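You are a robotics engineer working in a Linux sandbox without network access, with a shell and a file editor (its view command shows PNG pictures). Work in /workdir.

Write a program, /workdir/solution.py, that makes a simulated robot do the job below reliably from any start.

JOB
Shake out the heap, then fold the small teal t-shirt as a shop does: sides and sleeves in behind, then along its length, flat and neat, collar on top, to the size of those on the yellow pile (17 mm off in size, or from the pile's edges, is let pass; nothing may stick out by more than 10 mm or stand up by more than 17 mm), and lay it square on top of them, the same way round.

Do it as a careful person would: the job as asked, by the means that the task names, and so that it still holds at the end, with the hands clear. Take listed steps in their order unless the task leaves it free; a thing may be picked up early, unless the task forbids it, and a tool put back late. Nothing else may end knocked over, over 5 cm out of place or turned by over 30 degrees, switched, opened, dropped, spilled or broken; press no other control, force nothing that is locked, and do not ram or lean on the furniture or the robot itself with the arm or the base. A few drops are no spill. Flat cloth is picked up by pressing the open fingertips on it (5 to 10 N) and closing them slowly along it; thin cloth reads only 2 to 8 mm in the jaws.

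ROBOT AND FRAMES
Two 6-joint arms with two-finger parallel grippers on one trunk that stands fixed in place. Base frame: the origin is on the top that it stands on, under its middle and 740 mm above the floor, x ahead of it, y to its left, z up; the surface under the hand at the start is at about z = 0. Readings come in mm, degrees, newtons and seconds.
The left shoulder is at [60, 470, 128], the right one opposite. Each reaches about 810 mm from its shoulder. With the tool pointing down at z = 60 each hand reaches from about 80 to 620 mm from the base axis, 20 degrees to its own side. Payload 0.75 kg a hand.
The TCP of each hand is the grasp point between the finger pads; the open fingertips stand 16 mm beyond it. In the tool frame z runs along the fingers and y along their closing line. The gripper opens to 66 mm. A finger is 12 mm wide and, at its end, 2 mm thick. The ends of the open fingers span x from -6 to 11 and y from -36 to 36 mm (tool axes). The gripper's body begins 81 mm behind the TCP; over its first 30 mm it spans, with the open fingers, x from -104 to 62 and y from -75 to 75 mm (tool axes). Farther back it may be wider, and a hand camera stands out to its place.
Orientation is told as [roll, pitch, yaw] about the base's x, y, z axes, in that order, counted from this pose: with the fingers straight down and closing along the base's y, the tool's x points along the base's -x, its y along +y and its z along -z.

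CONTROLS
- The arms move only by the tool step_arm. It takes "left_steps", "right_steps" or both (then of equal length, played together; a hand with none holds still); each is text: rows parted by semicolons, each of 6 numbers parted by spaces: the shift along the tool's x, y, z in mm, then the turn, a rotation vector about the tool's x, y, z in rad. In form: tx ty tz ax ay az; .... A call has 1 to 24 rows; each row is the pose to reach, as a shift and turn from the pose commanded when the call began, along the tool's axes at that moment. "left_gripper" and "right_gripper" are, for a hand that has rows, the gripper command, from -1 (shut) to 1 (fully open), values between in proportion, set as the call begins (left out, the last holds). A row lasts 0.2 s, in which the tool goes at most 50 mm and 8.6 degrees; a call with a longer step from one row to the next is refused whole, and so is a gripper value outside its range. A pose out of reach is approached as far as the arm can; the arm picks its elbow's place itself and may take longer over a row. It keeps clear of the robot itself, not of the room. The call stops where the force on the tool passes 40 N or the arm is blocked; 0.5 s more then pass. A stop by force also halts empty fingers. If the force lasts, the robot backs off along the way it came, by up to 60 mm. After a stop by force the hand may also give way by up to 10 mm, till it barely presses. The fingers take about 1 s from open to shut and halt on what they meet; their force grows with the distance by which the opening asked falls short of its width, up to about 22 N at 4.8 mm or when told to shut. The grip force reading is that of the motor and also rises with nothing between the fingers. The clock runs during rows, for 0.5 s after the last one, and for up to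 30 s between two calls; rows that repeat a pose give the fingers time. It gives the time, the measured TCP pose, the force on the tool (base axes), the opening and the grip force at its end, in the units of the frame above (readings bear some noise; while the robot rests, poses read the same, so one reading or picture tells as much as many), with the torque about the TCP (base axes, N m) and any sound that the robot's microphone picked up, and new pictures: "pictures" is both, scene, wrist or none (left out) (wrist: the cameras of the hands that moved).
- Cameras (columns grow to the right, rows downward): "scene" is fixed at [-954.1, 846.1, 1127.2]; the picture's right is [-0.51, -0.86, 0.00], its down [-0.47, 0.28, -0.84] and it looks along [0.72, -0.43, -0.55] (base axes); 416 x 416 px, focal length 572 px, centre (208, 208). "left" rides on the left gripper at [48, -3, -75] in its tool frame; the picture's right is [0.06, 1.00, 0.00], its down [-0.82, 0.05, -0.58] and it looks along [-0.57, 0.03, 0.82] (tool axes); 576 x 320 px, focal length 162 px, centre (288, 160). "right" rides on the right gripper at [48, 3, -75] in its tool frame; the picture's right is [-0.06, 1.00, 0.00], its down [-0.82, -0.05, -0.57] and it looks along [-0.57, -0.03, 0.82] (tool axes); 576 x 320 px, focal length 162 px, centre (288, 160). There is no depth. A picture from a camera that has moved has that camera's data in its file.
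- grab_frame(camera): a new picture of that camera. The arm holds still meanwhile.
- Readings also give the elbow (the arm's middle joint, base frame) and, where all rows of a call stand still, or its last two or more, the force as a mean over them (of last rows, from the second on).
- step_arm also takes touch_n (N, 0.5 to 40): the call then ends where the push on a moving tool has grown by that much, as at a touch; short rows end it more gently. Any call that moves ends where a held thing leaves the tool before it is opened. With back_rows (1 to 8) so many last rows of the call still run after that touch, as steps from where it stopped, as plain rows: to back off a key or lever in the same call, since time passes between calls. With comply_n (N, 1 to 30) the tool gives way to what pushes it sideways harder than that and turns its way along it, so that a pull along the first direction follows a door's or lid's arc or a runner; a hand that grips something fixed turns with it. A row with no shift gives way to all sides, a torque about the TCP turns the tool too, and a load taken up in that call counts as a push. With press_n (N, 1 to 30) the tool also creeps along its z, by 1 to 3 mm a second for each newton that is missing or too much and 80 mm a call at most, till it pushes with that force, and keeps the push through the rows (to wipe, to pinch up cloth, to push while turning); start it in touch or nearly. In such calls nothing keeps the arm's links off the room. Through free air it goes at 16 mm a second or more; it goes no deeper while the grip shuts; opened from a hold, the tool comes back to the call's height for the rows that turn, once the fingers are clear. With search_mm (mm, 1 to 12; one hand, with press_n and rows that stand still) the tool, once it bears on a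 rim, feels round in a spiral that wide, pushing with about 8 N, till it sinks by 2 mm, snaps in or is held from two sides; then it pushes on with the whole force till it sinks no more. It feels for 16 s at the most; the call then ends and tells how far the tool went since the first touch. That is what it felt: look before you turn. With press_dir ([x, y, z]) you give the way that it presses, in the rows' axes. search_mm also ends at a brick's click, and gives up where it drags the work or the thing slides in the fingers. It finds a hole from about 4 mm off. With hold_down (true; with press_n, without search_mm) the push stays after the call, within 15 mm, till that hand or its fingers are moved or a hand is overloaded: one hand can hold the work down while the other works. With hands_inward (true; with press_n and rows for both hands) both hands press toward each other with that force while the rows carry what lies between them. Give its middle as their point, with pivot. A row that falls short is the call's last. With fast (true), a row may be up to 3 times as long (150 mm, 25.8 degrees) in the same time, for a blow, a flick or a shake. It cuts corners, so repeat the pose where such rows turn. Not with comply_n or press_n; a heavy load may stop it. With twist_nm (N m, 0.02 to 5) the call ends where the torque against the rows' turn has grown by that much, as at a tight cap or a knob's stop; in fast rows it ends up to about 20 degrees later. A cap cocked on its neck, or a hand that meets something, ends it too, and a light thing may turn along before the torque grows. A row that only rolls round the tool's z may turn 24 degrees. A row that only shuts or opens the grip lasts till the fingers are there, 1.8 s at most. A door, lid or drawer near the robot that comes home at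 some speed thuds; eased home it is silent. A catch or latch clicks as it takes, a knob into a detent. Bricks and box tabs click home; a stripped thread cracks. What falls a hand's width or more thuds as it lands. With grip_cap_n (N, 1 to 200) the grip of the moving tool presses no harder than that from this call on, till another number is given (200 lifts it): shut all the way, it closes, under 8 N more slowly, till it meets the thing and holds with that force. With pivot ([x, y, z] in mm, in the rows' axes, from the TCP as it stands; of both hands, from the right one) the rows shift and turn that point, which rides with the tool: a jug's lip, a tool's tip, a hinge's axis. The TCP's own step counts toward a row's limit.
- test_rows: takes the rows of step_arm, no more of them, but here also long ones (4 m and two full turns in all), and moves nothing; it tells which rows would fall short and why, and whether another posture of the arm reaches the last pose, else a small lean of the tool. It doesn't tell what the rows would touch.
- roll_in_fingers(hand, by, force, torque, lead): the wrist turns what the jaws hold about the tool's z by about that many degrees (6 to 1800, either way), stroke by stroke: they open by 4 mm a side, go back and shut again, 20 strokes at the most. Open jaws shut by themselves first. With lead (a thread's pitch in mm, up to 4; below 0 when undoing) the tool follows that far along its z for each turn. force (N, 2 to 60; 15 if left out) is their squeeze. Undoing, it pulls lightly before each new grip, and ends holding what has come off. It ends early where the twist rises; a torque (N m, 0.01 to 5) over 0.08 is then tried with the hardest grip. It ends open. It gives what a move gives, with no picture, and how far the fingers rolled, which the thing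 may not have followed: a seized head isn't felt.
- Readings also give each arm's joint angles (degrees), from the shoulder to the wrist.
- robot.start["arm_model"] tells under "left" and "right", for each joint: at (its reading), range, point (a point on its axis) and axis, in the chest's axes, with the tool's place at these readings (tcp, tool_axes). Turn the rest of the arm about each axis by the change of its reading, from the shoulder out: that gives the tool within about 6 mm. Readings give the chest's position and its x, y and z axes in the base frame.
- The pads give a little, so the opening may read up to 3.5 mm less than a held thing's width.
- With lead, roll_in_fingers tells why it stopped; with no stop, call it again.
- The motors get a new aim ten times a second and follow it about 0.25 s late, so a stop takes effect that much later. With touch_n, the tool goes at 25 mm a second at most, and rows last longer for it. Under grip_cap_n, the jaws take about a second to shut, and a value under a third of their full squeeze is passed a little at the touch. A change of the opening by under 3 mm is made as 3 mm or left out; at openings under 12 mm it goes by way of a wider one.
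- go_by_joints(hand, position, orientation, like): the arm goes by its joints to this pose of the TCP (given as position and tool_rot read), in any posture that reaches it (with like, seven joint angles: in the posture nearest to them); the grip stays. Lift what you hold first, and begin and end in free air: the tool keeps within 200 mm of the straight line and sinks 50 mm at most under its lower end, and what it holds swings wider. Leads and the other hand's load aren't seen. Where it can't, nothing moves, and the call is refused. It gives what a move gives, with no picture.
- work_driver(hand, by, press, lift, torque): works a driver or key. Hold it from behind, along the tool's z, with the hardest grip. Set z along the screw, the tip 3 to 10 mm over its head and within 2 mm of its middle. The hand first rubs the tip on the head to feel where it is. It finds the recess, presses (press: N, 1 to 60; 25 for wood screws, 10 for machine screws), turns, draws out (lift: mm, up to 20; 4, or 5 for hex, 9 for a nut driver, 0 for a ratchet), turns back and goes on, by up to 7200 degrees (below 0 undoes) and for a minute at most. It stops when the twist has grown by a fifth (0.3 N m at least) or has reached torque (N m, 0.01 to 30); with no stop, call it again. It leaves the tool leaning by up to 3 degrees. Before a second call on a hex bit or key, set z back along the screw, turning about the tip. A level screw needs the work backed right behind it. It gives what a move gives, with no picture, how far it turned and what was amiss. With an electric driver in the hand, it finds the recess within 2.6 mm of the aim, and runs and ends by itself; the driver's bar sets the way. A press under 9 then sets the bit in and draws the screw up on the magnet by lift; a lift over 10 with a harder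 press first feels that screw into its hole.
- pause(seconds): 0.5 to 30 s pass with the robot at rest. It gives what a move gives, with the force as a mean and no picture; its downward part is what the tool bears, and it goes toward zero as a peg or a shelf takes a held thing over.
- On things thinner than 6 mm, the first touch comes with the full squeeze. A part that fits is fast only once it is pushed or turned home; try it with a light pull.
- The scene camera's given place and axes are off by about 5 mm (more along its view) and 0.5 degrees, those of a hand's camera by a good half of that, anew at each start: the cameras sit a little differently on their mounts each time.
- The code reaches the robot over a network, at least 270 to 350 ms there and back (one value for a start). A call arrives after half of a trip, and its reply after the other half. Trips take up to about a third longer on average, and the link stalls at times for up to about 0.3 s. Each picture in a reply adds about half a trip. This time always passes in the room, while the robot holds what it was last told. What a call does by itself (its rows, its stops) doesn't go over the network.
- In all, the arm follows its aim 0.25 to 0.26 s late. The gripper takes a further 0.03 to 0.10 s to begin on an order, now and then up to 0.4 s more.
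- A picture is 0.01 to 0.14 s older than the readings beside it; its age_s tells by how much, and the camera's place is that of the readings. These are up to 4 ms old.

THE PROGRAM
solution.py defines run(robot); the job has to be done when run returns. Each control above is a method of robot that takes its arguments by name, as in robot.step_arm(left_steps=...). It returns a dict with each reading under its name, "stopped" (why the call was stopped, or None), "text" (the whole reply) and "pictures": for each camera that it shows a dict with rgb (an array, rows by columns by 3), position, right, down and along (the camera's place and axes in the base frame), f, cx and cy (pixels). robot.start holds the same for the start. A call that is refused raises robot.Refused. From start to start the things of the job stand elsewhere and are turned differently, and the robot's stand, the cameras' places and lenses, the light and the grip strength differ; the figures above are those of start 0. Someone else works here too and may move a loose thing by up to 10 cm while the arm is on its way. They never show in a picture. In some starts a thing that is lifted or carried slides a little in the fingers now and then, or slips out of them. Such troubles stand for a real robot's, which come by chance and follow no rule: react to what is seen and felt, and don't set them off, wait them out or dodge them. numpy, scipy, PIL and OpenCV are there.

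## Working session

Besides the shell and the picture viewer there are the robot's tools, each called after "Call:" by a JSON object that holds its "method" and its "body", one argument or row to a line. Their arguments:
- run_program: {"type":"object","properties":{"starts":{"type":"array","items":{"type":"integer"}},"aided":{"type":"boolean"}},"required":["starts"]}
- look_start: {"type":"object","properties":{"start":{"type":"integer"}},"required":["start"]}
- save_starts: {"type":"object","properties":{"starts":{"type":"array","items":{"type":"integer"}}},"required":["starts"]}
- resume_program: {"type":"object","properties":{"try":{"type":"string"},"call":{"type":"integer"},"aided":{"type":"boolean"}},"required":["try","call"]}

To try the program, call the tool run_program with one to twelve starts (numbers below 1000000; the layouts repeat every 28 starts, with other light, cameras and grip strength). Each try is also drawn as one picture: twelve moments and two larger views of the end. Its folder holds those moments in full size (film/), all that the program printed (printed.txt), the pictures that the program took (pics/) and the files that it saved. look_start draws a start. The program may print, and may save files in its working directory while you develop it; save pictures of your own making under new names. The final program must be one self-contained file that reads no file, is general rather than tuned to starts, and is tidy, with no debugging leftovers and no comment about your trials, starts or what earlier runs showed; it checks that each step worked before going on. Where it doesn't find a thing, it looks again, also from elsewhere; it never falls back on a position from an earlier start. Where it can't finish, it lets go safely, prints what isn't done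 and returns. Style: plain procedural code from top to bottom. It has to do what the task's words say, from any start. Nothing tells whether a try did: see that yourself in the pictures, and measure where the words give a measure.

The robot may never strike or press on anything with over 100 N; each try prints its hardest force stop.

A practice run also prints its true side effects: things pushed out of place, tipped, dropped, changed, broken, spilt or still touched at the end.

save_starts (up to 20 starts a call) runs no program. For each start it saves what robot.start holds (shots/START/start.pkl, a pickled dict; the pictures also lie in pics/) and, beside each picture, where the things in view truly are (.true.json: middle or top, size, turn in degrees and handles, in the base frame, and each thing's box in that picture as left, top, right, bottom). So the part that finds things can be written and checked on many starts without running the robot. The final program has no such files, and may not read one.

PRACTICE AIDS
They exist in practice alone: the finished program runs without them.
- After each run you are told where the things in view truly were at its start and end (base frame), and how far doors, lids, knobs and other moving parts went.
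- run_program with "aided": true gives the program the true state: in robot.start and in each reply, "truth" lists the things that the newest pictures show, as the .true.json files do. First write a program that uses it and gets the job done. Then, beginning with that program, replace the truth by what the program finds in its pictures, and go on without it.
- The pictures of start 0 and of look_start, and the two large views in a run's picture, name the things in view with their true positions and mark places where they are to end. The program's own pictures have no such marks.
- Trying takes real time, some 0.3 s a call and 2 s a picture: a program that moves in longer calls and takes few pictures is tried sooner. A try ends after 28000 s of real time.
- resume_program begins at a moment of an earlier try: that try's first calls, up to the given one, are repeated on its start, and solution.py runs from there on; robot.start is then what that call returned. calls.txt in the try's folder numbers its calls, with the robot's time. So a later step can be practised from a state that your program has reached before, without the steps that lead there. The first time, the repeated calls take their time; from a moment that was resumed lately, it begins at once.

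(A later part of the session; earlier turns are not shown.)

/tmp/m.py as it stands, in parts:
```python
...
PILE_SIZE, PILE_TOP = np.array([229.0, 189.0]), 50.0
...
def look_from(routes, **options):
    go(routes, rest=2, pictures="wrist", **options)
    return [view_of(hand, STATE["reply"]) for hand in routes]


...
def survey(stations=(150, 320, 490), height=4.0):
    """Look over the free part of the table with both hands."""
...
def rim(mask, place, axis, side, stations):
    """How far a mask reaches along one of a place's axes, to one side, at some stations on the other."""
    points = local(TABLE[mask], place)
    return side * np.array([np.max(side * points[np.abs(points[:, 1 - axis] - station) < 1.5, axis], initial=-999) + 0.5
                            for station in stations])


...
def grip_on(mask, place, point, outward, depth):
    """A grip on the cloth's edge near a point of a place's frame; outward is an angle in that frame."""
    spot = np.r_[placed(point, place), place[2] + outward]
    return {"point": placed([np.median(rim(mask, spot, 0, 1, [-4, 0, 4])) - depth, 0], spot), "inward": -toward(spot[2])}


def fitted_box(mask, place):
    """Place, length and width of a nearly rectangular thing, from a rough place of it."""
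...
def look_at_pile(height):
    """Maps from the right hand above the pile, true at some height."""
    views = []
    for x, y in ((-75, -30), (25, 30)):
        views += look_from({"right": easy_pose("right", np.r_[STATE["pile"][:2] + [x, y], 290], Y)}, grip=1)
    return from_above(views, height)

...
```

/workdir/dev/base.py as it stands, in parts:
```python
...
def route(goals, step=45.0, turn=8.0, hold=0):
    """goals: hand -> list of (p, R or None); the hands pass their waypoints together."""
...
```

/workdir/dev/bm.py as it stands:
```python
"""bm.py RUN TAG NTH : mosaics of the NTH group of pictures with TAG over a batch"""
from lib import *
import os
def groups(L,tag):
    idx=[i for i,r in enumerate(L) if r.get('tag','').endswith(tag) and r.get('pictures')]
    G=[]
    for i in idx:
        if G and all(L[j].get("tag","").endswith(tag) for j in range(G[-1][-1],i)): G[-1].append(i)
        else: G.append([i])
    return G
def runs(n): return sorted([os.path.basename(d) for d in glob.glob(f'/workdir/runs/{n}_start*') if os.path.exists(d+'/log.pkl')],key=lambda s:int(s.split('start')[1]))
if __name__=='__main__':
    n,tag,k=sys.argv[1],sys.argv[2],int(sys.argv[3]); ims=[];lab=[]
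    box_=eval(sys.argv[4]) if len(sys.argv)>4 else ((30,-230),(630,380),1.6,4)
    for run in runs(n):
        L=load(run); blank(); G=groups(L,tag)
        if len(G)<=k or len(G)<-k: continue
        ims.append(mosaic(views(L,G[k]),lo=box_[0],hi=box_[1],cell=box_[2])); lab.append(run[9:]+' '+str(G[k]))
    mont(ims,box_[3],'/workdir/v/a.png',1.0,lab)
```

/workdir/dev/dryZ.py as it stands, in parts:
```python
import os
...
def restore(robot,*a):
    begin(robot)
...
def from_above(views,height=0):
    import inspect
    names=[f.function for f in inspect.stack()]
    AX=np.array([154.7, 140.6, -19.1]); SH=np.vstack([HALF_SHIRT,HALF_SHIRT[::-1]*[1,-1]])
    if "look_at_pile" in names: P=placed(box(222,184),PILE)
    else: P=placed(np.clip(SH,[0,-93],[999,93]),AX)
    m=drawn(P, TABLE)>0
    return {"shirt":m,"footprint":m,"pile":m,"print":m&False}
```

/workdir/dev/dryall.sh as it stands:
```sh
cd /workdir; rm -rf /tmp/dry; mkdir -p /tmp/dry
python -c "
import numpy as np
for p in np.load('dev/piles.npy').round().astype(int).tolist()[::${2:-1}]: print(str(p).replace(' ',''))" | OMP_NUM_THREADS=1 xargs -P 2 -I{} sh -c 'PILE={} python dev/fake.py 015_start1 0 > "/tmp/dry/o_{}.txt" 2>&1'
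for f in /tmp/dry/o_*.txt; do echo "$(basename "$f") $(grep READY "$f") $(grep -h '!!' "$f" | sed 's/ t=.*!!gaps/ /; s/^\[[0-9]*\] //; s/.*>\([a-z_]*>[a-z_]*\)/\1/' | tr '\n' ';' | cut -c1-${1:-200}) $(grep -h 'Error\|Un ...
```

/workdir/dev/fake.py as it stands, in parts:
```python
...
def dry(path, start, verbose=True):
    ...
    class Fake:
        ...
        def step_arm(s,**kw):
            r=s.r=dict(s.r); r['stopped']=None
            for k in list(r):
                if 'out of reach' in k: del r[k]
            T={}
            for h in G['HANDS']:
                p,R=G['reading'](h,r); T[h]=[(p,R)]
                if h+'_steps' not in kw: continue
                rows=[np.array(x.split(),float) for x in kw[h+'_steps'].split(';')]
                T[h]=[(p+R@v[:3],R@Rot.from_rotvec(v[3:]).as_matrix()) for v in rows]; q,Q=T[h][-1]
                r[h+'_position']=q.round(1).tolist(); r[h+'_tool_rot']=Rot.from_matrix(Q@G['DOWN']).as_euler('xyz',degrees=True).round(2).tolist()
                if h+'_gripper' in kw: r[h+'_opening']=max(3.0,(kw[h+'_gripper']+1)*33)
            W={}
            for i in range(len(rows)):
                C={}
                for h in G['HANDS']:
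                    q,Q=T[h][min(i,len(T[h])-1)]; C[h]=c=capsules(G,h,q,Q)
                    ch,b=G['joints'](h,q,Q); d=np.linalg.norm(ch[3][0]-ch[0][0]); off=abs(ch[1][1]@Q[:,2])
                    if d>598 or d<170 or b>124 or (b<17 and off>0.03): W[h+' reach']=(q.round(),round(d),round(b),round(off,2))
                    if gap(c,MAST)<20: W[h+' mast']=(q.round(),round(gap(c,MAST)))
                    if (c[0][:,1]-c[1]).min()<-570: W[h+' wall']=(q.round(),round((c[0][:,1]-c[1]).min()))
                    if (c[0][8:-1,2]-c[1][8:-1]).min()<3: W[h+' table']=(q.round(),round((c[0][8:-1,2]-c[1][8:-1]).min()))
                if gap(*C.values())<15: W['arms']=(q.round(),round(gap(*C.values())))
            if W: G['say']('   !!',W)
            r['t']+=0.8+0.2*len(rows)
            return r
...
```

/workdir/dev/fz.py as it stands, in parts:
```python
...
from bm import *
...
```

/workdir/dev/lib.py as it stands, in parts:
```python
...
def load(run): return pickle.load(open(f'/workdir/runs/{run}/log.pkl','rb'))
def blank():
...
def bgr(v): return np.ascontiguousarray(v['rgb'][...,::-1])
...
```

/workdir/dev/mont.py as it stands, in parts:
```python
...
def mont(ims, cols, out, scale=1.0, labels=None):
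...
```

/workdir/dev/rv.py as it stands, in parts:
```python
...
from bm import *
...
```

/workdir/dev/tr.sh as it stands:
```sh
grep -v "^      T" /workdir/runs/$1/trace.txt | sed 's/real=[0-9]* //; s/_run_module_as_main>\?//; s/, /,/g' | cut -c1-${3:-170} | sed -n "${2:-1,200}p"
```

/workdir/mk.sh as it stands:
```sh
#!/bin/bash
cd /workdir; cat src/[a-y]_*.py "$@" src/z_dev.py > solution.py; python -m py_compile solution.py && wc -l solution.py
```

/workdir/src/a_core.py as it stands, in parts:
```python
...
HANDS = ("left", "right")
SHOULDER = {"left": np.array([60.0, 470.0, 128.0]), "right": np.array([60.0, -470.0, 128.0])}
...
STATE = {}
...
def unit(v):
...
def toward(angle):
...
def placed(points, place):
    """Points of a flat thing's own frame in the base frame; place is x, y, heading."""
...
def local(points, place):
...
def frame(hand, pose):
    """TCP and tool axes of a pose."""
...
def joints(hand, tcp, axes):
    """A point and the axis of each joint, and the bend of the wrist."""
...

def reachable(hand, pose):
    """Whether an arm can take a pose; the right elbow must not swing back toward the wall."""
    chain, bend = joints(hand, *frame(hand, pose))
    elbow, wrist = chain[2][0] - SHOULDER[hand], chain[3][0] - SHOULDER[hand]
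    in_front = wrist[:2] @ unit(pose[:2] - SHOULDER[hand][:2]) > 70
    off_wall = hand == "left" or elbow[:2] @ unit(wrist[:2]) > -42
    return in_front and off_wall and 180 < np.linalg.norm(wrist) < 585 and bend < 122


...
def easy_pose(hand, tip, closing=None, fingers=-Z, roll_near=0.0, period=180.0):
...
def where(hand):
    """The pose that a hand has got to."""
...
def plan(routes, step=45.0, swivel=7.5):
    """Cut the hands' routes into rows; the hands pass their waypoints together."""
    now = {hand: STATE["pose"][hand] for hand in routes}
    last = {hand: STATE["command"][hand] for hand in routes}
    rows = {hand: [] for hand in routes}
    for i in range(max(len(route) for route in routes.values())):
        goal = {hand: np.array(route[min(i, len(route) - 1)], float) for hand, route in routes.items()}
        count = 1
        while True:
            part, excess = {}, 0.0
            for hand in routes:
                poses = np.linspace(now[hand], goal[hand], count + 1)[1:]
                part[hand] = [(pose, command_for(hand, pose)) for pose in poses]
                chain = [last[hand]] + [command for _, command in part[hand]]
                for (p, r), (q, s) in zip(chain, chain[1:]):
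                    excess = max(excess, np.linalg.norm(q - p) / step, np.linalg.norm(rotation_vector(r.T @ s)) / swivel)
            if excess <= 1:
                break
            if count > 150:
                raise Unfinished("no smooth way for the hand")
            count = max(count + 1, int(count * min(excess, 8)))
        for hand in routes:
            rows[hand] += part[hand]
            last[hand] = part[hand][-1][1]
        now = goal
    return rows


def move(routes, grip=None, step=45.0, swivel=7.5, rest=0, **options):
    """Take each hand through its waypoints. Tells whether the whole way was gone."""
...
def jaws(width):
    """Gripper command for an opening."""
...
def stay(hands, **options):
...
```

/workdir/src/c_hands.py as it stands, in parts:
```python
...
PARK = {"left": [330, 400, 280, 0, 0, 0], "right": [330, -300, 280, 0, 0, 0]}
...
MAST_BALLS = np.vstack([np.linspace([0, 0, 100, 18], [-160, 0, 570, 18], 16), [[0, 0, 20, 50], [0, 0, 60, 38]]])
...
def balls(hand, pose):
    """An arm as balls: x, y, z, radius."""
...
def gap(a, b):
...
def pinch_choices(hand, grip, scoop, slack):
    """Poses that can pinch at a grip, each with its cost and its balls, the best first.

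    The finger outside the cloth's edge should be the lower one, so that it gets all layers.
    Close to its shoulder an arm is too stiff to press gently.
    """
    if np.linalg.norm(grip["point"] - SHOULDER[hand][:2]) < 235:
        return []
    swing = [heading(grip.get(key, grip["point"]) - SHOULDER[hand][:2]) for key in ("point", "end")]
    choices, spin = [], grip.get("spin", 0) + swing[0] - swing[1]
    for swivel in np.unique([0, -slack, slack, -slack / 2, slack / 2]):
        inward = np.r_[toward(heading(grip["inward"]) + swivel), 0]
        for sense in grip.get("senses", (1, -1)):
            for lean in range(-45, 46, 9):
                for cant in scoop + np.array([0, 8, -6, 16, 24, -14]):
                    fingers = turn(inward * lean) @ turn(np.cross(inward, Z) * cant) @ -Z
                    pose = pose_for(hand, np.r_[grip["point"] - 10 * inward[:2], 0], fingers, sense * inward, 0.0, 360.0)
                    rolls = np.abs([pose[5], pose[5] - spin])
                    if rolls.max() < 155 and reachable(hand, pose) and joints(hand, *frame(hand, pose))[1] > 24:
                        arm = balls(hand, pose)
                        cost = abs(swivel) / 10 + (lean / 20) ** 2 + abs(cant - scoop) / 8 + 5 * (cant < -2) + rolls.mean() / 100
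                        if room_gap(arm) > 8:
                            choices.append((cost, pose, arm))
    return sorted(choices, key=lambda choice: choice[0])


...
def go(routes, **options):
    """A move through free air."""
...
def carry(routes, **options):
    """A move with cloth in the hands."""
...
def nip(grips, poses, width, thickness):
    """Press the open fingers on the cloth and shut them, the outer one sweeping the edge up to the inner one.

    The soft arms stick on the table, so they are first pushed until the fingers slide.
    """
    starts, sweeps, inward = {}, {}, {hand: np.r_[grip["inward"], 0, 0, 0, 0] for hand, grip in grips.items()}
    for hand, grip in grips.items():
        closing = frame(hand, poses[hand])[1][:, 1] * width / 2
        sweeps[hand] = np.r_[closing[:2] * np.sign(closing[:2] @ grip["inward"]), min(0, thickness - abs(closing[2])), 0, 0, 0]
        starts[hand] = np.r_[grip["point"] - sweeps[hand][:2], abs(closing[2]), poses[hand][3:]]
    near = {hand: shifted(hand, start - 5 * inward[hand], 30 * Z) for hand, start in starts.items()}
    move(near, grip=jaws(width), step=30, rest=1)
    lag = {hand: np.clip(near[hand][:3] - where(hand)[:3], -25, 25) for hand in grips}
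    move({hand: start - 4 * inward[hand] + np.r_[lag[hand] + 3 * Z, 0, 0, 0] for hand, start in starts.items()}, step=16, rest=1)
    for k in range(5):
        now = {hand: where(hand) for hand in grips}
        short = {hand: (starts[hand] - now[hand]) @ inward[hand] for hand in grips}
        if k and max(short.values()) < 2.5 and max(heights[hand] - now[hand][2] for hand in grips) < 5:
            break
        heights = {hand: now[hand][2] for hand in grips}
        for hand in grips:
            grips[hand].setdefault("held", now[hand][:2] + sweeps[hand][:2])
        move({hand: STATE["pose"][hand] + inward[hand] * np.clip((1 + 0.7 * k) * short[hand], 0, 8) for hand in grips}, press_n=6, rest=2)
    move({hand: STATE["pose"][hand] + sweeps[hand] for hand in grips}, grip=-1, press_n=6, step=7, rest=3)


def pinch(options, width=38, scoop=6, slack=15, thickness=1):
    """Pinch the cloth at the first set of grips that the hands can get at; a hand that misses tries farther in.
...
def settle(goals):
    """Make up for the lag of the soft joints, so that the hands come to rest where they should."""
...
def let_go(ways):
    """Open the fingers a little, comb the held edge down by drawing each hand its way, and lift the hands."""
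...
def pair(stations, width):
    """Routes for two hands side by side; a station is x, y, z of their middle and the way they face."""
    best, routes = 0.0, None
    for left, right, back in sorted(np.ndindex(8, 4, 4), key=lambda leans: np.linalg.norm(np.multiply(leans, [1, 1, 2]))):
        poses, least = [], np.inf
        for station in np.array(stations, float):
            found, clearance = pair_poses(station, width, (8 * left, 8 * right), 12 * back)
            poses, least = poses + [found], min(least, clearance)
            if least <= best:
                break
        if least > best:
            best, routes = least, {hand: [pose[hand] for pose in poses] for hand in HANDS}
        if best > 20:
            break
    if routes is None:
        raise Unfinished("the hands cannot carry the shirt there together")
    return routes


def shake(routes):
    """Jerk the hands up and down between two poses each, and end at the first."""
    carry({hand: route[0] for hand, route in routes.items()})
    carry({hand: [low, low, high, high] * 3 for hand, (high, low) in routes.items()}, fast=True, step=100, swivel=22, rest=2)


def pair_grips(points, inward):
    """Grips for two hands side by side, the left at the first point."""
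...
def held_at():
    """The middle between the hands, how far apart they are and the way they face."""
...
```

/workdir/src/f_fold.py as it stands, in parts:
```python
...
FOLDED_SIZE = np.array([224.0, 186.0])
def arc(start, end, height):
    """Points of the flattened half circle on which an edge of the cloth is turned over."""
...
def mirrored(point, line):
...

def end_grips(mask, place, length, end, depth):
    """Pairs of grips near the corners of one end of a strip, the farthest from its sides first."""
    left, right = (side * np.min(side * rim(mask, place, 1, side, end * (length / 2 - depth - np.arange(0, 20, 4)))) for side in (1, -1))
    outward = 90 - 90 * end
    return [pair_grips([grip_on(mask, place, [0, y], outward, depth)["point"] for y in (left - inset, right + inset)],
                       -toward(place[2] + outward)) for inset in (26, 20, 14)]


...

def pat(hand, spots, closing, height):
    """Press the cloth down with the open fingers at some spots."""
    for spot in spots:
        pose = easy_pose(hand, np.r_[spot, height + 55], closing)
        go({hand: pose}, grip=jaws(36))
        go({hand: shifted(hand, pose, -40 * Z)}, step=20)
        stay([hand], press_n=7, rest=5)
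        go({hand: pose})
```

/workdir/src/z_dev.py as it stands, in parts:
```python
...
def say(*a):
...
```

```bash
cd /workdir/dev && ./tr.sh 025_start129 175,186 200 | cut -c1-210; python fz.py 025_start129 176 184; python fz.py 025_start130 163 168; python rv.py 025_start130 157:l 157:r 158:l 158:r 168:l 168:r 169:l 169:r
```

```text
[147] fold_left>turn_over>pinch>nip t=383.8 l:[579,103,6,20,-1,-14] F[-8,8,8] o3.0 g33 
[148] fold_left>turn_over t=386.2 l:[568,90,13,23,28,-17] F[-9,9,2] o2.9 g33 
[149] fold_left>turn_over>settle t=387.5 l:[568,90,18,23,29,-17] F[-8,10,1] o2.9 g33 
[150] fold_left>turn_over>let_go t=389.0 l:[568,90,18,22,29,-18] F[-8,10,0] o21.9 g0 
[151] fold_left>turn_over>let_go t=390.5 l:[559,65,12,26,30,-17] F[8,-10,-2] o22.0 g0 
[152] fold_left>turn_over>let_go t=392.0 l:[561,63,129,35,30,-12] F[1,-1,-3] o21.9 g0 
[153] fold_left>survey t=394.8 l:[452,219,282,7,0,-32] F[0,0,-3] o66.0 g0 r:[446,-38,292,35,-1,42] F[-6,-7,-4] o66.0 g0 
[154] fold_left>survey t=397.8 l:[191,220,293,0,0,-63] F[2,-5,3] o66.0 g0 r:[190,-35,292,5,-1,73] F[-1,-5,-3] o66.0 g0 
crease [102,105,106,105,108,107,106,105,99,90]
crease [-89,-88,-89,-88,-89,-92,-97,-103,-99,-98]
strip [367.7,75.1,-20.8] [429.8,201.7]
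[155] fold_length>pinch t=403.3 l:[572,68,120,33,-25,46] F[-10,5,-2] o44.0 g0 r:[528,-66,121,23,11,-18] F[-9,-7,-2] o44.0 g0 
176 ck>pinch>nip l [45,86,31] [-6,86,25] c2 Fz2 o49.6 r [-12,-62,24] [37,-65,42] c2 Fz2 o50.0
177 ck>pinch>nip l [47,84,11] [-5,84,5] c2 Fz15 o49.7 r [-14,-64,13] [34,-66,30] c2 Fz16 o48.7
178 ck>pinch>nip l [46,84,11] [-5,84,5] c2 Fz6 o49.6 r [-13,-64,13] [35,-67,30] c2 Fz9 o49.3
179 ck>pinch>nip l [47,84,11] [-4,84,5] c2 Fz9 o49.5 r [-13,-64,13] [35,-67,30] c2 Fz8 o49.7
180 ck>pinch>nip l [49,84,11] [-2,84,5] c2 Fz6 o49.4 r [-13,-64,13] [35,-68,30] c2 Fz8 o49.8
181 ck>pinch>nip l [50,84,11] [-2,84,5] c2 Fz10 o49.5 r [-13,-64,13] [36,-68,30] c2 Fz8 o50.2
182 ck>pinch>nip l [50,84,11] [-1,84,5] c2 Fz7 o49.4 r [-13,-64,12] [36,-68,30] c2 Fz7 o50.4
183 ck>pinch>nip l [51,84,11] [45,84,10] c2 Fz8 o4.3 r [50,-68,17] [54,-68,18] c2 Fz9 o2.2
184 stack l [51,84,11] [45,84,10] c2 Fz7 o4.3 r [50,-68,17] [54,-69,18] c2 Fz7 o2.2
163 ck>pinch>nip l [41,66,34] [-11,67,28] c1 Fz2 o50.0 r [-20,-67,16] [25,-59,41] c0 Fz-0 o50.0
164 ck>pinch>nip l [42,69,8] [-10,70,2] c1 Fz3 o50.0 r [-24,-66,3] [21,-58,28] c0 Fz-0 o50.0
165 ck>pinch>nip l [42,70,8] [-10,70,2] c1 Fz13 o50.8 r [-20,-65,-2] [24,-57,23] c0 Fz7 o49.7
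166 ck>pinch>nip l [45,71,8] [-6,71,3] c1 Fz4 o50.0 r [-20,-65,-2] [24,-57,23] c0 Fz4 o49.7
167 ck>pinch>nip l [50,71,6] [45,71,6] c1 Fz9 o3.1 r [24,-56,0] [28,-55,2] c0 Fz10 o2.4
168 stack l [50,71,6] [45,71,6] c1 Fz9 o3.1 r [24,-56,1] [28,-56,3] c0 Fz6 o2.4
```

```bash
cd /workdir/dev && ls ../runs/025_start129/film ../runs/025_start126/film; grep "^\[17[5-9]\]\|^\[18[0-5]\]" ../runs/025_start129/trace.txt | cut -c1-200 | sed -n '1p;3p;9p;11p'; python - <<'E'
from bm import *
L=load('025_start129'); blank()
r=L[178]; STATE['reply']=r; STATE['offsets']=r['offsets']
B={h:balls(h,where(h)) for h in HANDS}
print(B['right'].round()); print(gap(B['right'],MAST_BALLS),gap(*B.values()))
ims=[cv2.resize(bgr(L[0]['pictures']['scene'])[150:330,140:380],None,fx=2.5,fy=2.5,interpolation=cv2.INTER_CUBIC)]
ims+=[cv2.resize(np.clip(bgr(L[184]['pictures'][h])*1.5,0,255).astype(np.uint8),(600,333)) for h in HANDS]
ims=[cv2.copyMakeBorder(i,0,450-i.shape[0],0,0,cv2.BORDER_CONSTANT) for i in ims]
mont(ims,3,'/workdir/v/a.png',0.85,['','l','r'])
E
```

```text
../runs/025_start126/film:
00_0s.png
01_32s.png
02_59s.png
03_86s.png
04_110s.png
05_140s.png
06_178s.png
07_232s.png
08_289s.png
09_362s.png
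10_454s.png
11_511s.png

../runs/025_start129/film:
00_0s.png
01_34s.png
02_58s.png
03_81s.png
04_108s.png
05_138s.png
06_175s.png
07_229s.png
08_287s.png
09_359s.png
10_451s.png
11_483s.png
[175] stack>pinch t=456.9 real=3792 l:[219, 210, 126, 17, -9, 47] F[0, -1, 3] o49.6 g0 r:[159, 65, 118, 14, -23, 8] F[0, -9, -2] o50.0 g0 
[177] stack>pinch>nip t=460.4 real=3824 l:[202, 213, 8, 17, -9, 48] F[-1, 4, 15] o49.7 g0 r:[143, 76, 21, 15, -23, 6] F[-1, -4, 16] o48.7 g0 
[183] stack>pinch>nip t=470.3 real=3954 l:[227, 204, 10, 17, -10, 47] F[-4, 2, 8] o4.3 g33 r:[182, 59, 17, 16, -23, 7] F[-2, 7, 9] o2.2 g33 
[185] stack t=475.6 real=3984 l:[373, 160, 296, 7, -14, 62] F[-5, 5, -6] o4.2 g33 r:[326, 14, 294, 29, 4, -10] F[-5, -8, -6] o2.0 g32 
[[  56. -240.  330.   36.]
 [  56. -201.  314.   36.]
 [  55. -162.  297.   36.]
 [  54. -122.  280.   36.]
 [  54.  -83.  263.   36.]
 [  53.  -43.  246.   36.]
 [  52.   -4.  229.   36.]
 [  52.   35.  213.   36.]
 [  52.   35.  213.   36.]
 [  66.   42.  183.   36.]
 [  80.   48.  154.   36.]
 [  94.   54.  124.   36.]
 [  51.   74.  102.   25.]
 [ 141.   36.  138.   25.]
 [ 112.  126.  154.   28.]
 [  87.   15.  101.   22.]
 [  96.   73.   67.   20.]
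 [ 139.   55.   84.   20.]]
35.91108281768828 27.60259861843656
```

View /workdir/v/a.png

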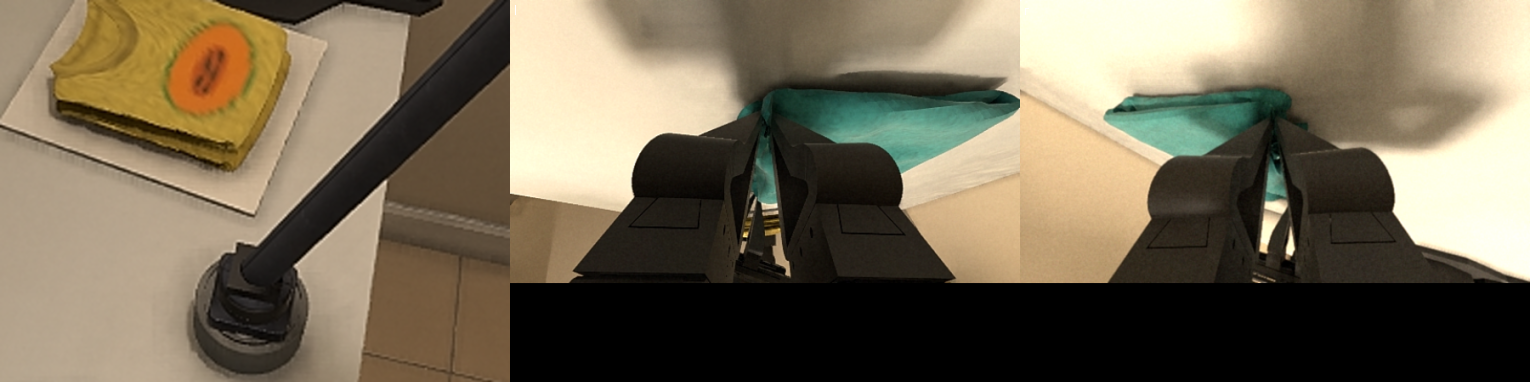

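```bash
cd /workdir
python - <<'E'
s=open('src/c_hands.py').read()
s=s.replace('''                for cant in scoop + np.array([0, 8, -6, 16, 24, -14]):
''','''                for cant in grip.get("cants", scoop + np.array([0, 8, -6, 16, 24, -14])):
''')
s=s.replace('''    for k in range(5):
        now = {hand: where(hand) for hand in grips}''','''    for k in range(4):
        now = {hand: where(hand) for hand in grips}''')
s=s.replace('''    move({hand: STATE["pose"][hand] + sweeps[hand] for hand in grips}, grip=-1, press_n=6, step=7, rest=3)
''','''    if thickness > 3:
        move({hand: STATE["pose"][hand] + sweeps[hand] / 2 for hand in grips}, grip=jaws(width / 2), press_n=8, step=7, rest=1)
        sweeps = {hand: sweep / 2 for hand, sweep in sweeps.items()}
    move({hand: STATE["pose"][hand] + sweeps[hand] for hand in grips}, grip=-1, press_n=6, step=7, rest=3)
''')
s=s.replace("min(0, thickness - abs(closing[2]))","min(0, 1 - abs(closing[2]))")
s=s.replace("np.ndindex(8, 4, 4)","np.ndindex(9, 4, 4)")
open('src/c_hands.py','w').write(s)

s=open('src/f_fold.py').read()
a=s.index("def end_grips"); b=s.index("def pat(")
s=s[:a]+'''def end_grips(mask, place, size, end, depth, insets, **extra):
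    """Pairs of grips near the corners of one end of a strip."""
    near_end = end * (size[0] / 2 - np.arange(30, 75, 5))
    left, right = (np.median(rim(mask, place, 1, side, near_end)) for side in (1, -1))
    outward, options = 90 - 90 * end, []
    for inset in insets:
        points = np.array([grip_on(mask, place, [0, y], outward, depth)["point"] for y in (left - inset, right + inset)])
        options.append({hand: grip | extra for hand, grip in pair_grips(points, -toward(place[2] + outward)).items()})
    return options


def fold_length(strip, place):
    """Bring the hem to the shoulders. Returns the packet's mask."""
    place, size = fitted_box(strip, place)
    say("strip", place, size)
    grips = pinch(end_grips(strip, place, size, 1, 24, (20, 15)), width=42)
    middle, width, facing = held_at()
    line = np.r_[placed([V["line"], 0], place), place[2] + 90]
    end = mirrored(np.mean([grip["held"] for grip in grips.values()], axis=0), line)
    say("hem held", local(middle, place), width, facing - place[2], "end", local(end, place))
    routes = pair(np.c_[arc(middle, end, V["hem_end"]), np.linspace(facing, 2 * place[2] - facing, 6)], width)
    carry(routes, step=30, rest=1)
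    settle({hand: route[-1] for hand, route in routes.items()})
    let_go(dict.fromkeys(HANDS, -25 * toward(place[2])))
    return survey((140, 290), 14)["shirt"]


def stack(packet, place):
    """Lift the packet by its collar end and lay it on the pile, which turns its front up."""
    go({"left": PARK["left"]})
    pile, pile_size = fitted_box(look_at_pile(PILE_TOP - 8)["pile"], STATE["pile"])
    STATE["pile"] = pile
    place, size = fitted_box(packet, place)
    say("piled", pile, pile_size, "packet", place, size)
    pinch(end_grips(packet, place, size, -1, V["depth"], (26, 20, 14), cants=V["cants"]), width=V["width"], scoop=V["cants"][0], thickness=10)
    stay(HANDS, pictures="wrist")
    middle, width, _ = held_at()
    held = local(middle, place)
    say("held", held, width)
    hang = size[0] / 2 - held[0]
    lift = [(*placed(held + [hang * x, 0], place), z, place[2]) for x, z in ((0.1, 70), (0.5, 190), (0.9, 300))]
    carry(pair(lift, width), step=30, pictures="both")
    start, end = -FOLDED_SIZE[0] / 2 + 4, -held[0]
    way = [(*placed([start + x * (end - start), -held[1]], pile), PILE_TOP + z, pile[2]) for x, z in
           ((0, hang + 30), (0, hang + 8), (0.25, 0.85 * hang), (0.5, 0.62 * hang + 6), (0.8, 64), (1, V["end"]))]
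    routes = pair([(280, -40, 300, pile[2] / 2), (*placed([20, 70], pile), 290, pile[2]), (*placed([-60, 30], pile), 275, pile[2])] + way, width)
    carry({hand: route[:4] for hand, route in routes.items()}, step=30, rest=3, pictures="both")
    carry({hand: route[4:] for hand, route in routes.items()}, step=20, rest=1)
    settle({hand: route[-1] for hand, route in routes.items()})
    stay(HANDS, pictures="both")
    let_go(dict.fromkeys(HANDS, 30 * toward(pile[2])))
    go({"left": PARK["left"]})
    say("laid", *fitted_box(look_at_pile(PILE_TOP + 18)["shirt"], pile))


'''+s[b:]
open('src/f_fold.py','w').write(s)
s=open('dev/fake.py').read()
s=s.replace("                    if (c[0][:,1]-c[1]).min()<-570:","                    if h=='right' and ch[2][0][1]<-505 and (ch[2][0]-ch[0][0])[:2]@G['unit']((ch[3][0]-ch[0][0])[:2])<-48: W['elbow']=(q.round(),ch[2][0].round())\n                    if (c[0][:,1]-c[1]).min()<-570:")
open('dev/fake.py','w').write(s)
E
cat > dev/r2.py <<'E'
def stereo_views():
    for x, y, c in ((-90, 30, Y), (60, 0, Y), (0, 90, X)):
        look_from({"right": easy_pose("right", np.r_[STATE["pile"][:2] + [x + 30, y], 210], c)}, grip=1, )
    stay(["right"], pictures="scene")

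def run(robot):
    global V
    V = dict(depth=36, width=52, cants=(15, 18, 12), line=-3, hem_end=32, end=26)
    restore(robot, "025_start129", 154)
    place = np.array([154.7, 140.6, -19.1])
    stack(fold_length(survey((190, 470))["shirt"], place), place)
    stereo_views()
E
sed -i 's/    else: P=placed(np.clip(SH,\[0,-93\],\[999,93\]),AX)/    elif "fold_length" in names: P=placed(np.clip(SH,[0,-91],[222,91]),AX)\n    else: P=placed(np.clip(SH,[0,-90],[999,90]),AX)/; s/AX=np.array(\[154.7, 140.6, -19.1\])/AX=folding_place()+[10,0,0]/' dev/dryZ.py
./mk.sh dev/r2.py dev/dryZ.py && time PILE=[138,-254,-8] python dev/fake.py 015_start1 0 | cut -c1-170 | grep -v "nip"; time bash dev/dryall.sh 200 1 | cut -c1-220;  grep -h "   !!" /tmp/dry/o_* | cut -c1-150 | head -40
```

```text
1368 solution.py
[1] dry>restore t=1.8 real=0 l:[330, 230, 320, 0, 0, -42] F[-1, 0, 0] o66.0 g0 r:[330, -300, 280, 0, 0, 0] F[0, 0, 0] o66.0 g0 
[2] dry>survey t=4.4 real=0 l:[190, 220, 300, 0, 0, -63] F[-1, 0, 0] o66 g0 r:[190, -40, 300, 3, 0, 73] F[0, 0, 0] o66 g0 
[3] dry>survey t=7.0 real=0 l:[470, 220, 300, 12, 0, -31] F[-1, 0, 0] o66 g0 r:[470, -40, 300, 36, 0, 40] F[0, 0, 0] o66 g0 
strip [363.3, 64.2, -20.0] [432.4, 183.0]
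[4] dry>fold_length>pinch t=10.4 real=1 l:[578, 65, 130, 34, -24, 46] F[-1, 0, 0] o42.0 g0 r:[528, -71, 130, 19, 14, -27] F[0, 0, 0] o42.0 g0 
hem held [191.3, 0.3] 142.4 -0.2 end [-201.3, 0.3]
[9] dry>fold_length t=22.6 real=1 l:[198, 202, 34, 23, -23, 42] F[-1, 0, 0] o3.0 g0 r:[150, 65, 35, 8, -1, 10] F[0, 0, 0] o3.0 g0 
[10] dry>fold_length>let_go t=23.8 real=1 l:[198, 202, 34, 23, -23, 42] F[-1, 0, 0] o22.0 g0 r:[150, 65, 35, 8, -1, 10] F[0, 0, 0] o22.0 g0 
[11] dry>fold_length>let_go t=25.0 real=1 l:[175, 211, 43, 24, -21, 39] F[-1, 0, 0] o22.0 g0 r:[127, 74, 44, 8, -2, 13] F[0, 0, 0] o22.0 g0 
[12] dry>fold_length>let_go t=26.4 real=1 l:[175, 211, 168, 24, -21, 39] F[-1, 0, 0] o22.0 g0 r:[127, 74, 169, 8, -2, 13] F[0, 0, 0] o22.0 g0 
[13] fold_length>survey t=30.8 real=2 l:[140, 222, 302, 0, 0, -72] F[-1, 0, 0] o66 g0 r:[140, -41, 303, 0, 0, 79] F[0, 0, 0] o66 g0 
[14] fold_length>survey t=32.8 real=2 l:[290, 222, 302, 0, 0, -47] F[-1, 0, 0] o66 g0 r:[290, -41, 303, 15, 0, 61] F[0, 0, 0] o66 g0 
[15] dry>stack t=34.6 real=2 l:[330, 402, 282, 0, 0, 0] F[-1, 0, 0] o66 g0 
[16] stack>look_at_pile t=37.4 real=2 r:[63, -285, 293, -18, 0, 89] F[0, 0, 0] o66 g0 
[17] stack>look_at_pile t=39.2 real=2 r:[163, -225, 293, 0, 0, 67] F[0, 0, 0] o66 g0 
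piled [138.0, -254.1, -7.9] [223.9, 185.7] packet [262.3, 101.0, -19.9] [217.7, 183.4]
[18] dry>stack>pinch t=42.8 real=2 l:[208, 192, 132, 34, -17, 39] F[-1, 0, 0] o52.0 g0 r:[166, 66, 133, 7, -16, 9] F[0, 0, 0] o52.0 g0 
[24] dry>stack t=51.6 real=2 l:[218, 187, 4, 34, -17, 39] F[-1, 0, 0] o3.0 g0 r:[175, 63, 4, 7, -16, 9] F[0, 0, 0] o3.0 g0 
held [-70.2, 0.3] 131.2
[25] dry>stack t=55.0 real=2 l:[370, 134, 302, 12, -21, 60] F[-1, 0, 0] o3.0 g0 r:[325, 8, 303, 27, 4, -8] F[0, 0, 0] o3.0 g0 
[26] dry>stack t=60.4 real=5 l:[40, -173, 261, 56, -5, 3] F[-1, 0, 0] o3.0 g0 r:[22, -305, 262, -24, 0, 19] F[0, 0, 0] o3.0 g0 
[27] dry>stack t=64.4 real=5 l:[216, -197, 78, 54, -17, 12] F[-1, 0, 0] o3.0 g0 r:[198, -330, 79, -9, 0, -36] F[0, 0, 0] o3.0 g0 
[28] dry>stack t=65.4 real=5 l:[216, -197, 78, 54, -17, 12] F[-1, 0, 0] o3.0 g0 r:[198, -330, 79, -9, 0, -36] F[0, 0, 0] o3.0 g0 
[29] dry>stack>let_go t=66.6 real=5 l:[216, -197, 78, 54, -17, 12] F[-1, 0, 0] o22.0 g0 r:[198, -330, 79, -9, 0, -36] F[0, 0, 0] o22.0 g0 
[30] dry>stack>let_go t=68.0 real=5 l:[246, -201, 87, 54, -19, 14] F[-1, 0, 0] o22.0 g0 r:[228, -334, 88, -9, -1, -43] F[0, 0, 0] o22.0 g0 
[31] dry>stack>let_go t=69.4 real=5 l:[246, -201, 212, 54, -19, 14] F[-1, 0, 0] o22.0 g0 r:[228, -334, 213, -12, -1, -43] F[0, 0, 0] o22.0 g0 
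[32] dry>stack t=74.2 real=5 l:[330, 402, 282, 0, 0, 0] F[-1, 0, 0] o22.0 g0 
   !! {'elbow': (array([  89., -288.,  296.]), array([  52., -521.,  430.]))}
[33] stack>look_at_pile t=78.0 real=6 r:[63, -285, 293, -18, 0, 89] F[0, 0, 0] o66 g0 
[34] stack>look_at_pile t=79.8 real=6 r:[163, -225, 293, 0, 0, 67] F[0, 0, 0] o66 g0 
laid [138.0, -254.0, -7.9] [223.9, 185.5]
[35] dry>stereo_views t=81.6 real=6 r:[78, -225, 213, -6, 0, 86] F[0, 0, 0] o66 g0 
[36] dry>stereo_views t=83.6 real=6 r:[228, -255, 213, 0, 0, 52] F[0, 0, 0] o66 g0 
[37] dry>stereo_views t=87.4 real=6 r:[168, -165, 213, 0, 0, -19] F[0, 0, 0] o66 g0 
[38] dry>stereo_views t=88.4 real=6 r:[168, -165, 213, 0, 0, -19] F[0, 0, 0] o66 g0 

o_[115,-235,5].txt     !! {'left reach': (array([593., 104.,  16.]), 598, 75, np.float64(0.55))};   !! {'left reach': (array([ 181., -148.,   87.]), 476, 17, np.float64(0.28))};   !! {'left reach': (array([ 181., -150., 
o_[128,-250,-9].txt     !! {'elbow': (array([  88., -287.,  291.]), array([  52., -520.,  430.]))}; 
o_[130,-244,-5].txt     !! {'elbow': (array([  79., -278.,  297.]), array([  55., -520.,  430.]))}; 
o_[138,-239,-8].txt     !! {'elbow': (array([ 102., -278.,  290.]), array([  49., -520.,  430.]))}; 
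o_[138,-254,-8].txt     !! {'elbow': (array([  89., -288.,  296.]), array([  52., -521.,  430.]))}; 
o_[151,-212,9].txt     !! {'left reach': (array([ 209., -123.,   89.]), 473, 16, np.float64(0.09))};   !! {'left reach': (array([ 209., -123.,   89.]), 473, 16, np.float64(0.09))};   !! {'left reach': (array([ 209., -123
o_[151,-231,6].txt     !! {'left reach': (array([ 213., -143.,   87.]), 474, 10, np.float64(0.15))};   !! {'left reach': (array([ 213., -145.,   85.]), 475, 9, np.float64(0.15))};   !! {'left reach': (array([ 213., -145.
o_[151,-251,-19].txt     !! {'elbow': (array([ 115., -293.,  288.]), array([  44., -518.,  430.]))}; 
o_[152,-230,-21].txt     !! {'elbow': (array([ 106., -271.,  293.]), array([  49., -517.,  430.]))}; 
o_[152,-234,-13].txt     !! {'elbow': (array([ 104., -271.,  295.]), array([  49., -519.,  430.]))}; 
o_[158,-223,-14].txt     !! {'elbow': (array([ 109., -262.,  295.]), array([  48., -518.,  430.]))}; 
o_[161,-192,-1].txt   
o_[167,-223,8].txt   
o_[169,-223,-9].txt     !! {'left reach': (array([593., 104.,  16.]), 598, 75, np.float64(0.55))};   !! {'elbow': (array([ 122., -260.,  295.]), array([  46., -516.,  430.]))}; 
o_[173,-224,-19].txt     !! {'elbow': (array([ 125., -265.,  294.]), array([  45., -516.,  430.]))}; 
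o_[174,-232,-14].txt     !! {'elbow': (array([ 139., -275.,  289.]), array([  42., -515.,  430.]))}; 
o_[178,-225,4].txt   
o_[180,-235,-5].txt     !! {'elbow': (array([ 143., -273.,  291.]), array([  40., -515.,  430.]))}; 
o_[184,-202,-3].txt   
o_[185,-220,1].txt   
o_[189,-228,-16].txt     !! {'elbow': (array([ 157., -273.,  287.]), array([  38., -515.,  430.]))}; 
o_[195,-176,1].txt   
o_[199,-222,-4].txt   
o_[201,-246,-11].txt   
o_[87,-221,17].txt   
o_[96,-226,-17].txt     !! {'elbow': (array([  42., -262.,  298.]), array([  63., -518.,  430.]))}; 
o_[99,-222,7].txt     !! {'elbow': (array([  70., -257.,  289.]), array([  56., -520.,  430.]))}; 
   !! {'left reach': (array([593., 104.,  16.]), 598, 75, np.float64(0.55))}
   !! {'left reach': (array([ 181., -148.,   87.]), 476, 17, np.float64(0.28))}
   !! {'left reach': (array([ 181., -150.,   85.]), 477, 17, np.float64(0.28))}
   !! {'left reach': (array([ 181., -150.,   85.]), 477, 17, np.float64(0.28))}
   !! {'left reach': (array([ 181., -150.,   85.]), 477, 17, np.float64(0.28))}
   !! {'elbow': (array([  68., -266.,  296.]), array([  57., -519.,  430.]))}
   !! {'elbow': (array([  88., -287.,  291.]), array([  52., -520.,  430.]))}
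   !! {'elbow': (array([  79., -278.,  297.]), array([  55., -520.,  430.]))}
   !! {'elbow': (array([ 102., -278.,  290.]), array([  49., -520.,  430.]))}
   !! {'elbow': (array([  89., -288.,  296.]), array([  52., -521.,  430.]))}
   !! {'left reach': (array([ 209., -123.,   89.]), 473, 16, np.float64(0.09))}
   !! {'left reach': (array([ 209., -123.,   89.]), 473, 16, np.float64(0.09))}
   !! {'left reach': (array([ 209., -123.,   89.]), 473, 16, np.float64(0.09))}
   !! {'left reach': (array([ 219., -121.,   92.]), 475, 16, np.float64(0.11))}
   !! {'left reach': (array([ 213., -143.,   87.]), 474, 10, np.float64(0.15))}
   !! {'left reach': (array([ 213., -145.,   85.]), 475, 9, np.float64(0.15))}
   !! {'left reach': (array([ 213., -145.,   85.]), 475, 9, np.float64(0.15))}
   !! {'left reach': (array([ 213., -145.,   85.]), 475, 9, np.float64(0.15))}
   !! {'left reach': (array([ 243., -142.,   94.]), 483, 13, np.float64(0.2))}
   !! {'elbow': (array([ 113., -264.,  292.]), array([  48., -517.,  430.]))}
   !! {'elbow': (array([ 115., -293.,  288.]), array([  44., -518.,  430.]))}
   !! {'elbow': (array([ 106., -271.,  293.]), array([  49., -517.,  430.]))}
   !! {'elbow': (array([ 104., -271.,  295.]), array([  49., -519.,  430.]))}
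   !! {'elbow': (array([ 109., -262.,  295.]), array([  48., -518.,  430.]))}
   !! {'left reach': (array([593., 104.,  16.]), 598, 75, np.float64(0.55))}
   !! {'elbow': (array([ 122., -260.,  295.]), array([  46., -516.,  430.]))}
   !! {'elbow': (array([ 125., -265.,  294.]), array([  45., -516.,  430.]))}
   !! {'elbow': (array([ 139., -275.,  289.]), array([  42., -515.,  430.]))}
   !! {'elbow': (array([ 143., -273.,  291.]), array([  40., -515.,  430.]))}
   !! {'elbow': (array([ 157., -273.,  287.]), array([  38., -515.,  430.]))}
   !! {'elbow': (array([  42., -262.,  298.]), array([  63., -518.,  430.]))}
   !! {'elbow': (array([  70., -257.,  289.]), array([  56., -520.,  430.]))}
real	0m6.283s
user	0m6.288s
sys	0m0.112s

real	1m18.798s
user	2m32.979s
sys	0m2.683s
```

```bash
cd /workdir && python - <<'E'
s=open('src/a_core.py').read()
s=s.replace('''def reachable(hand, pose):
    """Whether an arm can take a pose; the right elbow must not swing back toward the wall."""
    chain, bend = joints(hand, *frame(hand, pose))
    elbow, wrist = chain[2][0] - SHOULDER[hand], chain[3][0] - SHOULDER[hand]
    in_front = wrist[:2] @ unit(pose[:2] - SHOULDER[hand][:2]) > 70
    off_wall = hand == "left" or elbow[:2] @ unit(wrist[:2]) > -42
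    return in_front and off_wall and 180 < np.linalg.norm(wrist) < 585 and bend < 122
''','''def near_wall(hand, chain):
    """Whether the right elbow has swung back toward the wall."""
    return hand == "right" and (chain[2][0] - SHOULDER[hand])[:2] @ unit((chain[3][0] - SHOULDER[hand])[:2]) < -42


def off_wall(hand, pose):
    """A pose with the fingers leant so that the elbow keeps off the wall."""
    while pose[3] > -45 and near_wall(hand, joints(hand, *frame(hand, pose))[0]):
        pose = pose - [0, 0, 0, 1, 0, 0]
    return pose


def reachable(hand, pose):
    chain, bend = joints(hand, *frame(hand, pose))
    wrist = chain[3][0] - SHOULDER[hand]
    in_front = wrist[:2] @ unit(pose[:2] - SHOULDER[hand][:2]) > 70
    return in_front and 180 < np.linalg.norm(wrist) < 580 and bend < 122 and not near_wall(hand, chain)
''')
s=s.replace('''                poses = np.linspace(now[hand], goal[hand], count + 1)[1:]
''','''                poses = [off_wall(hand, pose) for pose in np.linspace(now[hand], goal[hand], count + 1)[1:]]
''')
open('src/a_core.py','w').write(s)
s=open('src/c_hands.py').read()
s=s.replace('''def shake(routes):''','''def pair_freely(stations, width):
    """Routes for two hands side by side that lean no more than each station needs."""
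    routes = [pair([station], width) for station in stations]
    return {hand: [route[hand][0] for route in routes] for hand in HANDS}


def shake(routes):''')
open('src/c_hands.py','w').write(s)
s=open('src/f_fold.py').read()
s=s.replace("routes = pair([(280, -40, 300","routes = pair_freely([(280, -40, 300")
open('src/f_fold.py','w').write(s)
E
./mk.sh dev/r2.py dev/dryZ.py && time PILE=[138,-254,-8] python dev/fake.py 015_start1 0 | cut -c1-170 | grep -v "nip" | tail -18; time bash dev/dryall.sh 200 1 | cut -c1-220 | grep '!!\|Unf\|Set\|Err'
```

```text
1384 solution.py
[25] dry>stack t=55.0 real=3 l:[370, 134, 302, 12, -21, 60] F[-1, 0, 0] o3.0 g0 r:[325, 8, 303, 27, 4, -8] F[0, 0, 0] o3.0 g0 
[26] dry>stack t=60.6 real=7 l:[40, -173, 261, 44, -1, 4] F[-1, 0, 0] o3.0 g0 r:[22, -305, 262, -24, -6, 20] F[0, 0, 0] o3.0 g0 
[27] dry>stack t=61.6 real=7 l:[40, -173, 261, 44, -1, 4] F[-1, 0, 0] o3.0 g0 r:[22, -305, 262, -24, -6, 20] F[0, 0, 0] o3.0 g0 
[28] dry>stack t=66.0 real=7 l:[216, -197, 78, 36, 0, 17] F[-1, 0, 0] o3.0 g0 r:[198, -330, 79, -8, 9, -37] F[0, 0, 0] o3.0 g0 
[29] dry>stack>settle t=67.2 real=7 l:[216, -199, 76, 36, 0, 17] F[-1, 0, 0] o3.0 g0 r:[198, -329, 77, -8, 9, -37] F[0, 0, 0] o3.0 g0 
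[30] dry>stack t=68.2 real=7 l:[216, -199, 76, 36, 0, 17] F[-1, 0, 0] o3.0 g0 r:[198, -329, 77, -8, 9, -37] F[0, 0, 0] o3.0 g0 
[31] dry>stack>let_go t=69.4 real=7 l:[216, -199, 76, 36, 0, 17] F[-1, 0, 0] o22.0 g0 r:[198, -329, 77, -8, 9, -37] F[0, 0, 0] o22.0 g0 
[32] dry>stack>let_go t=70.8 real=8 l:[246, -203, 85, 39, -1, 19] F[-1, 0, 0] o22.0 g0 r:[228, -333, 86, -9, 8, -44] F[0, 0, 0] o22.0 g0 
[33] dry>stack>let_go t=72.2 real=8 l:[246, -203, 210, 51, -1, 18] F[-1, 0, 0] o22.0 g0 r:[228, -333, 211, -12, 8, -44] F[0, 0, 0] o22.0 g0 
[34] dry>stack t=77.0 real=8 l:[330, 402, 282, 0, 0, 0] F[-1, 0, 0] o22.0 g0 
[35] stack>look_at_pile t=81.2 real=8 r:[63, -285, 293, -18, 0, 89] F[0, 0, 0] o66 g0 
[36] stack>look_at_pile t=83.0 real=8 r:[163, -225, 293, 0, 0, 67] F[0, 0, 0] o66 g0 
laid [138.0, -254.0, -7.9] [223.9, 185.5]
[37] dry>stereo_views t=84.8 real=8 r:[78, -225, 213, -6, 0, 86] F[0, 0, 0] o66 g0 
[38] dry>stereo_views t=86.8 real=8 r:[228, -255, 213, 0, 0, 52] F[0, 0, 0] o66 g0 
[39] dry>stereo_views t=90.6 real=8 r:[168, -165, 213, 0, 0, -19] F[0, 0, 0] o66 g0 
[40] dry>stereo_views t=91.6 real=8 r:[168, -165, 213, 0, 0, -19] F[0, 0, 0] o66 g0 

o_[115,-235,5].txt     !! {'arms': (array([ 146., -300.,  147.]), 14)}; 
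o_[152,-230,-21].txt     !! {'arms': (array([  35., -249.,  280.]), 14)}; 
real	0m8.397s
user	0m8.493s
sys	0m0.104s

real	1m53.032s
user	3m39.920s
sys	0m2.836s
```

```bash
cd /workdir && ./mk.sh dev/r2.py && cat dev/r2.py
```

```text
1369 solution.py
def stereo_views():
    for x, y, c in ((-90, 30, Y), (60, 0, Y), (0, 90, X)):
        look_from({"right": easy_pose("right", np.r_[STATE["pile"][:2] + [x + 30, y], 210], c)}, grip=1, )
    stay(["right"], pictures="scene")

def run(robot):
    global V
    V = dict(depth=36, width=52, cants=(15, 18, 12), line=-3, hem_end=32, end=26)
    restore(robot, "025_start129", 154)
    place = np.array([154.7, 140.6, -19.1])
    stack(fold_length(survey((190, 470))["shirt"], place), place)
    stereo_views()
```

Call:
{"method": "resume_program", "body": {
  "try": "025_start129",
  "call": 154,
  "aided": true
}}

```text
start 129: the program ran to its end; ended at 443 s after 19 calls; force stops 0; side effects: none; picture: runs/028_start129/film.png
truly, at the start (base frame, mm): small teal t-shirt middle [140.0, 198.0, 37.0], its own corners (two of the hem, then the upper outer ends) [[147.0, 131.0, 1.0], [138.0, 189.0, 2.0], [247.0, 232.0, 1.0], [66.0, 143.0, 1.0]], the middle of its top edge [163.0, 241.0, 7.0], 18% lying open; washing basket middle [362.0, 511.0, 45.0], turned 171.0 degrees; folded yellow t-shirt middle [138.0, -254.0, 39.0], turned -98.0 degrees; folded yellow t-shirt middle [136.0, -257.0, 18.0], turned -100.0 degrees; right ironing board middle [135.0, -251.0, 4.0], turned -99.0 degrees
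truly, at the end (base frame, mm): small teal t-shirt middle [265.0, 110.0, 12.0], its own corners (two of the hem, then the upper outer ends) [[180.0, 223.0, 7.0], [140.0, 81.0, 5.0], [265.0, 156.0, 11.0], [258.0, 86.0, 22.0]], the middle of its top edge [169.0, 134.0, 2.0], 30% lying open; washing basket middle [362.0, 511.0, 45.0], turned 171.0 degrees; folded yellow t-shirt middle [138.0, -254.0, 39.0], turned -98.0 degrees; folded yellow t-shirt middle [136.0, -257.0, 18.0], turned -100.0 degrees; right ironing board middle [135.0, -251.0, 4.0], turned -99.0 degrees
EXC y], 290], Y)}, grip=1)
                                 ~~~~~~~~~^^^^^^^^^^^^^^^^^^^^^^^^^^^^^^^^^^^^^^^^^^^^^^^^^^^^
  File "solution.py", line 140, in easy_pose
    raise Unfinished("a place lies out of the %s hand's reach" % hand)
<run_path>.Unfinished: a place lies out of the right hand's reach
```

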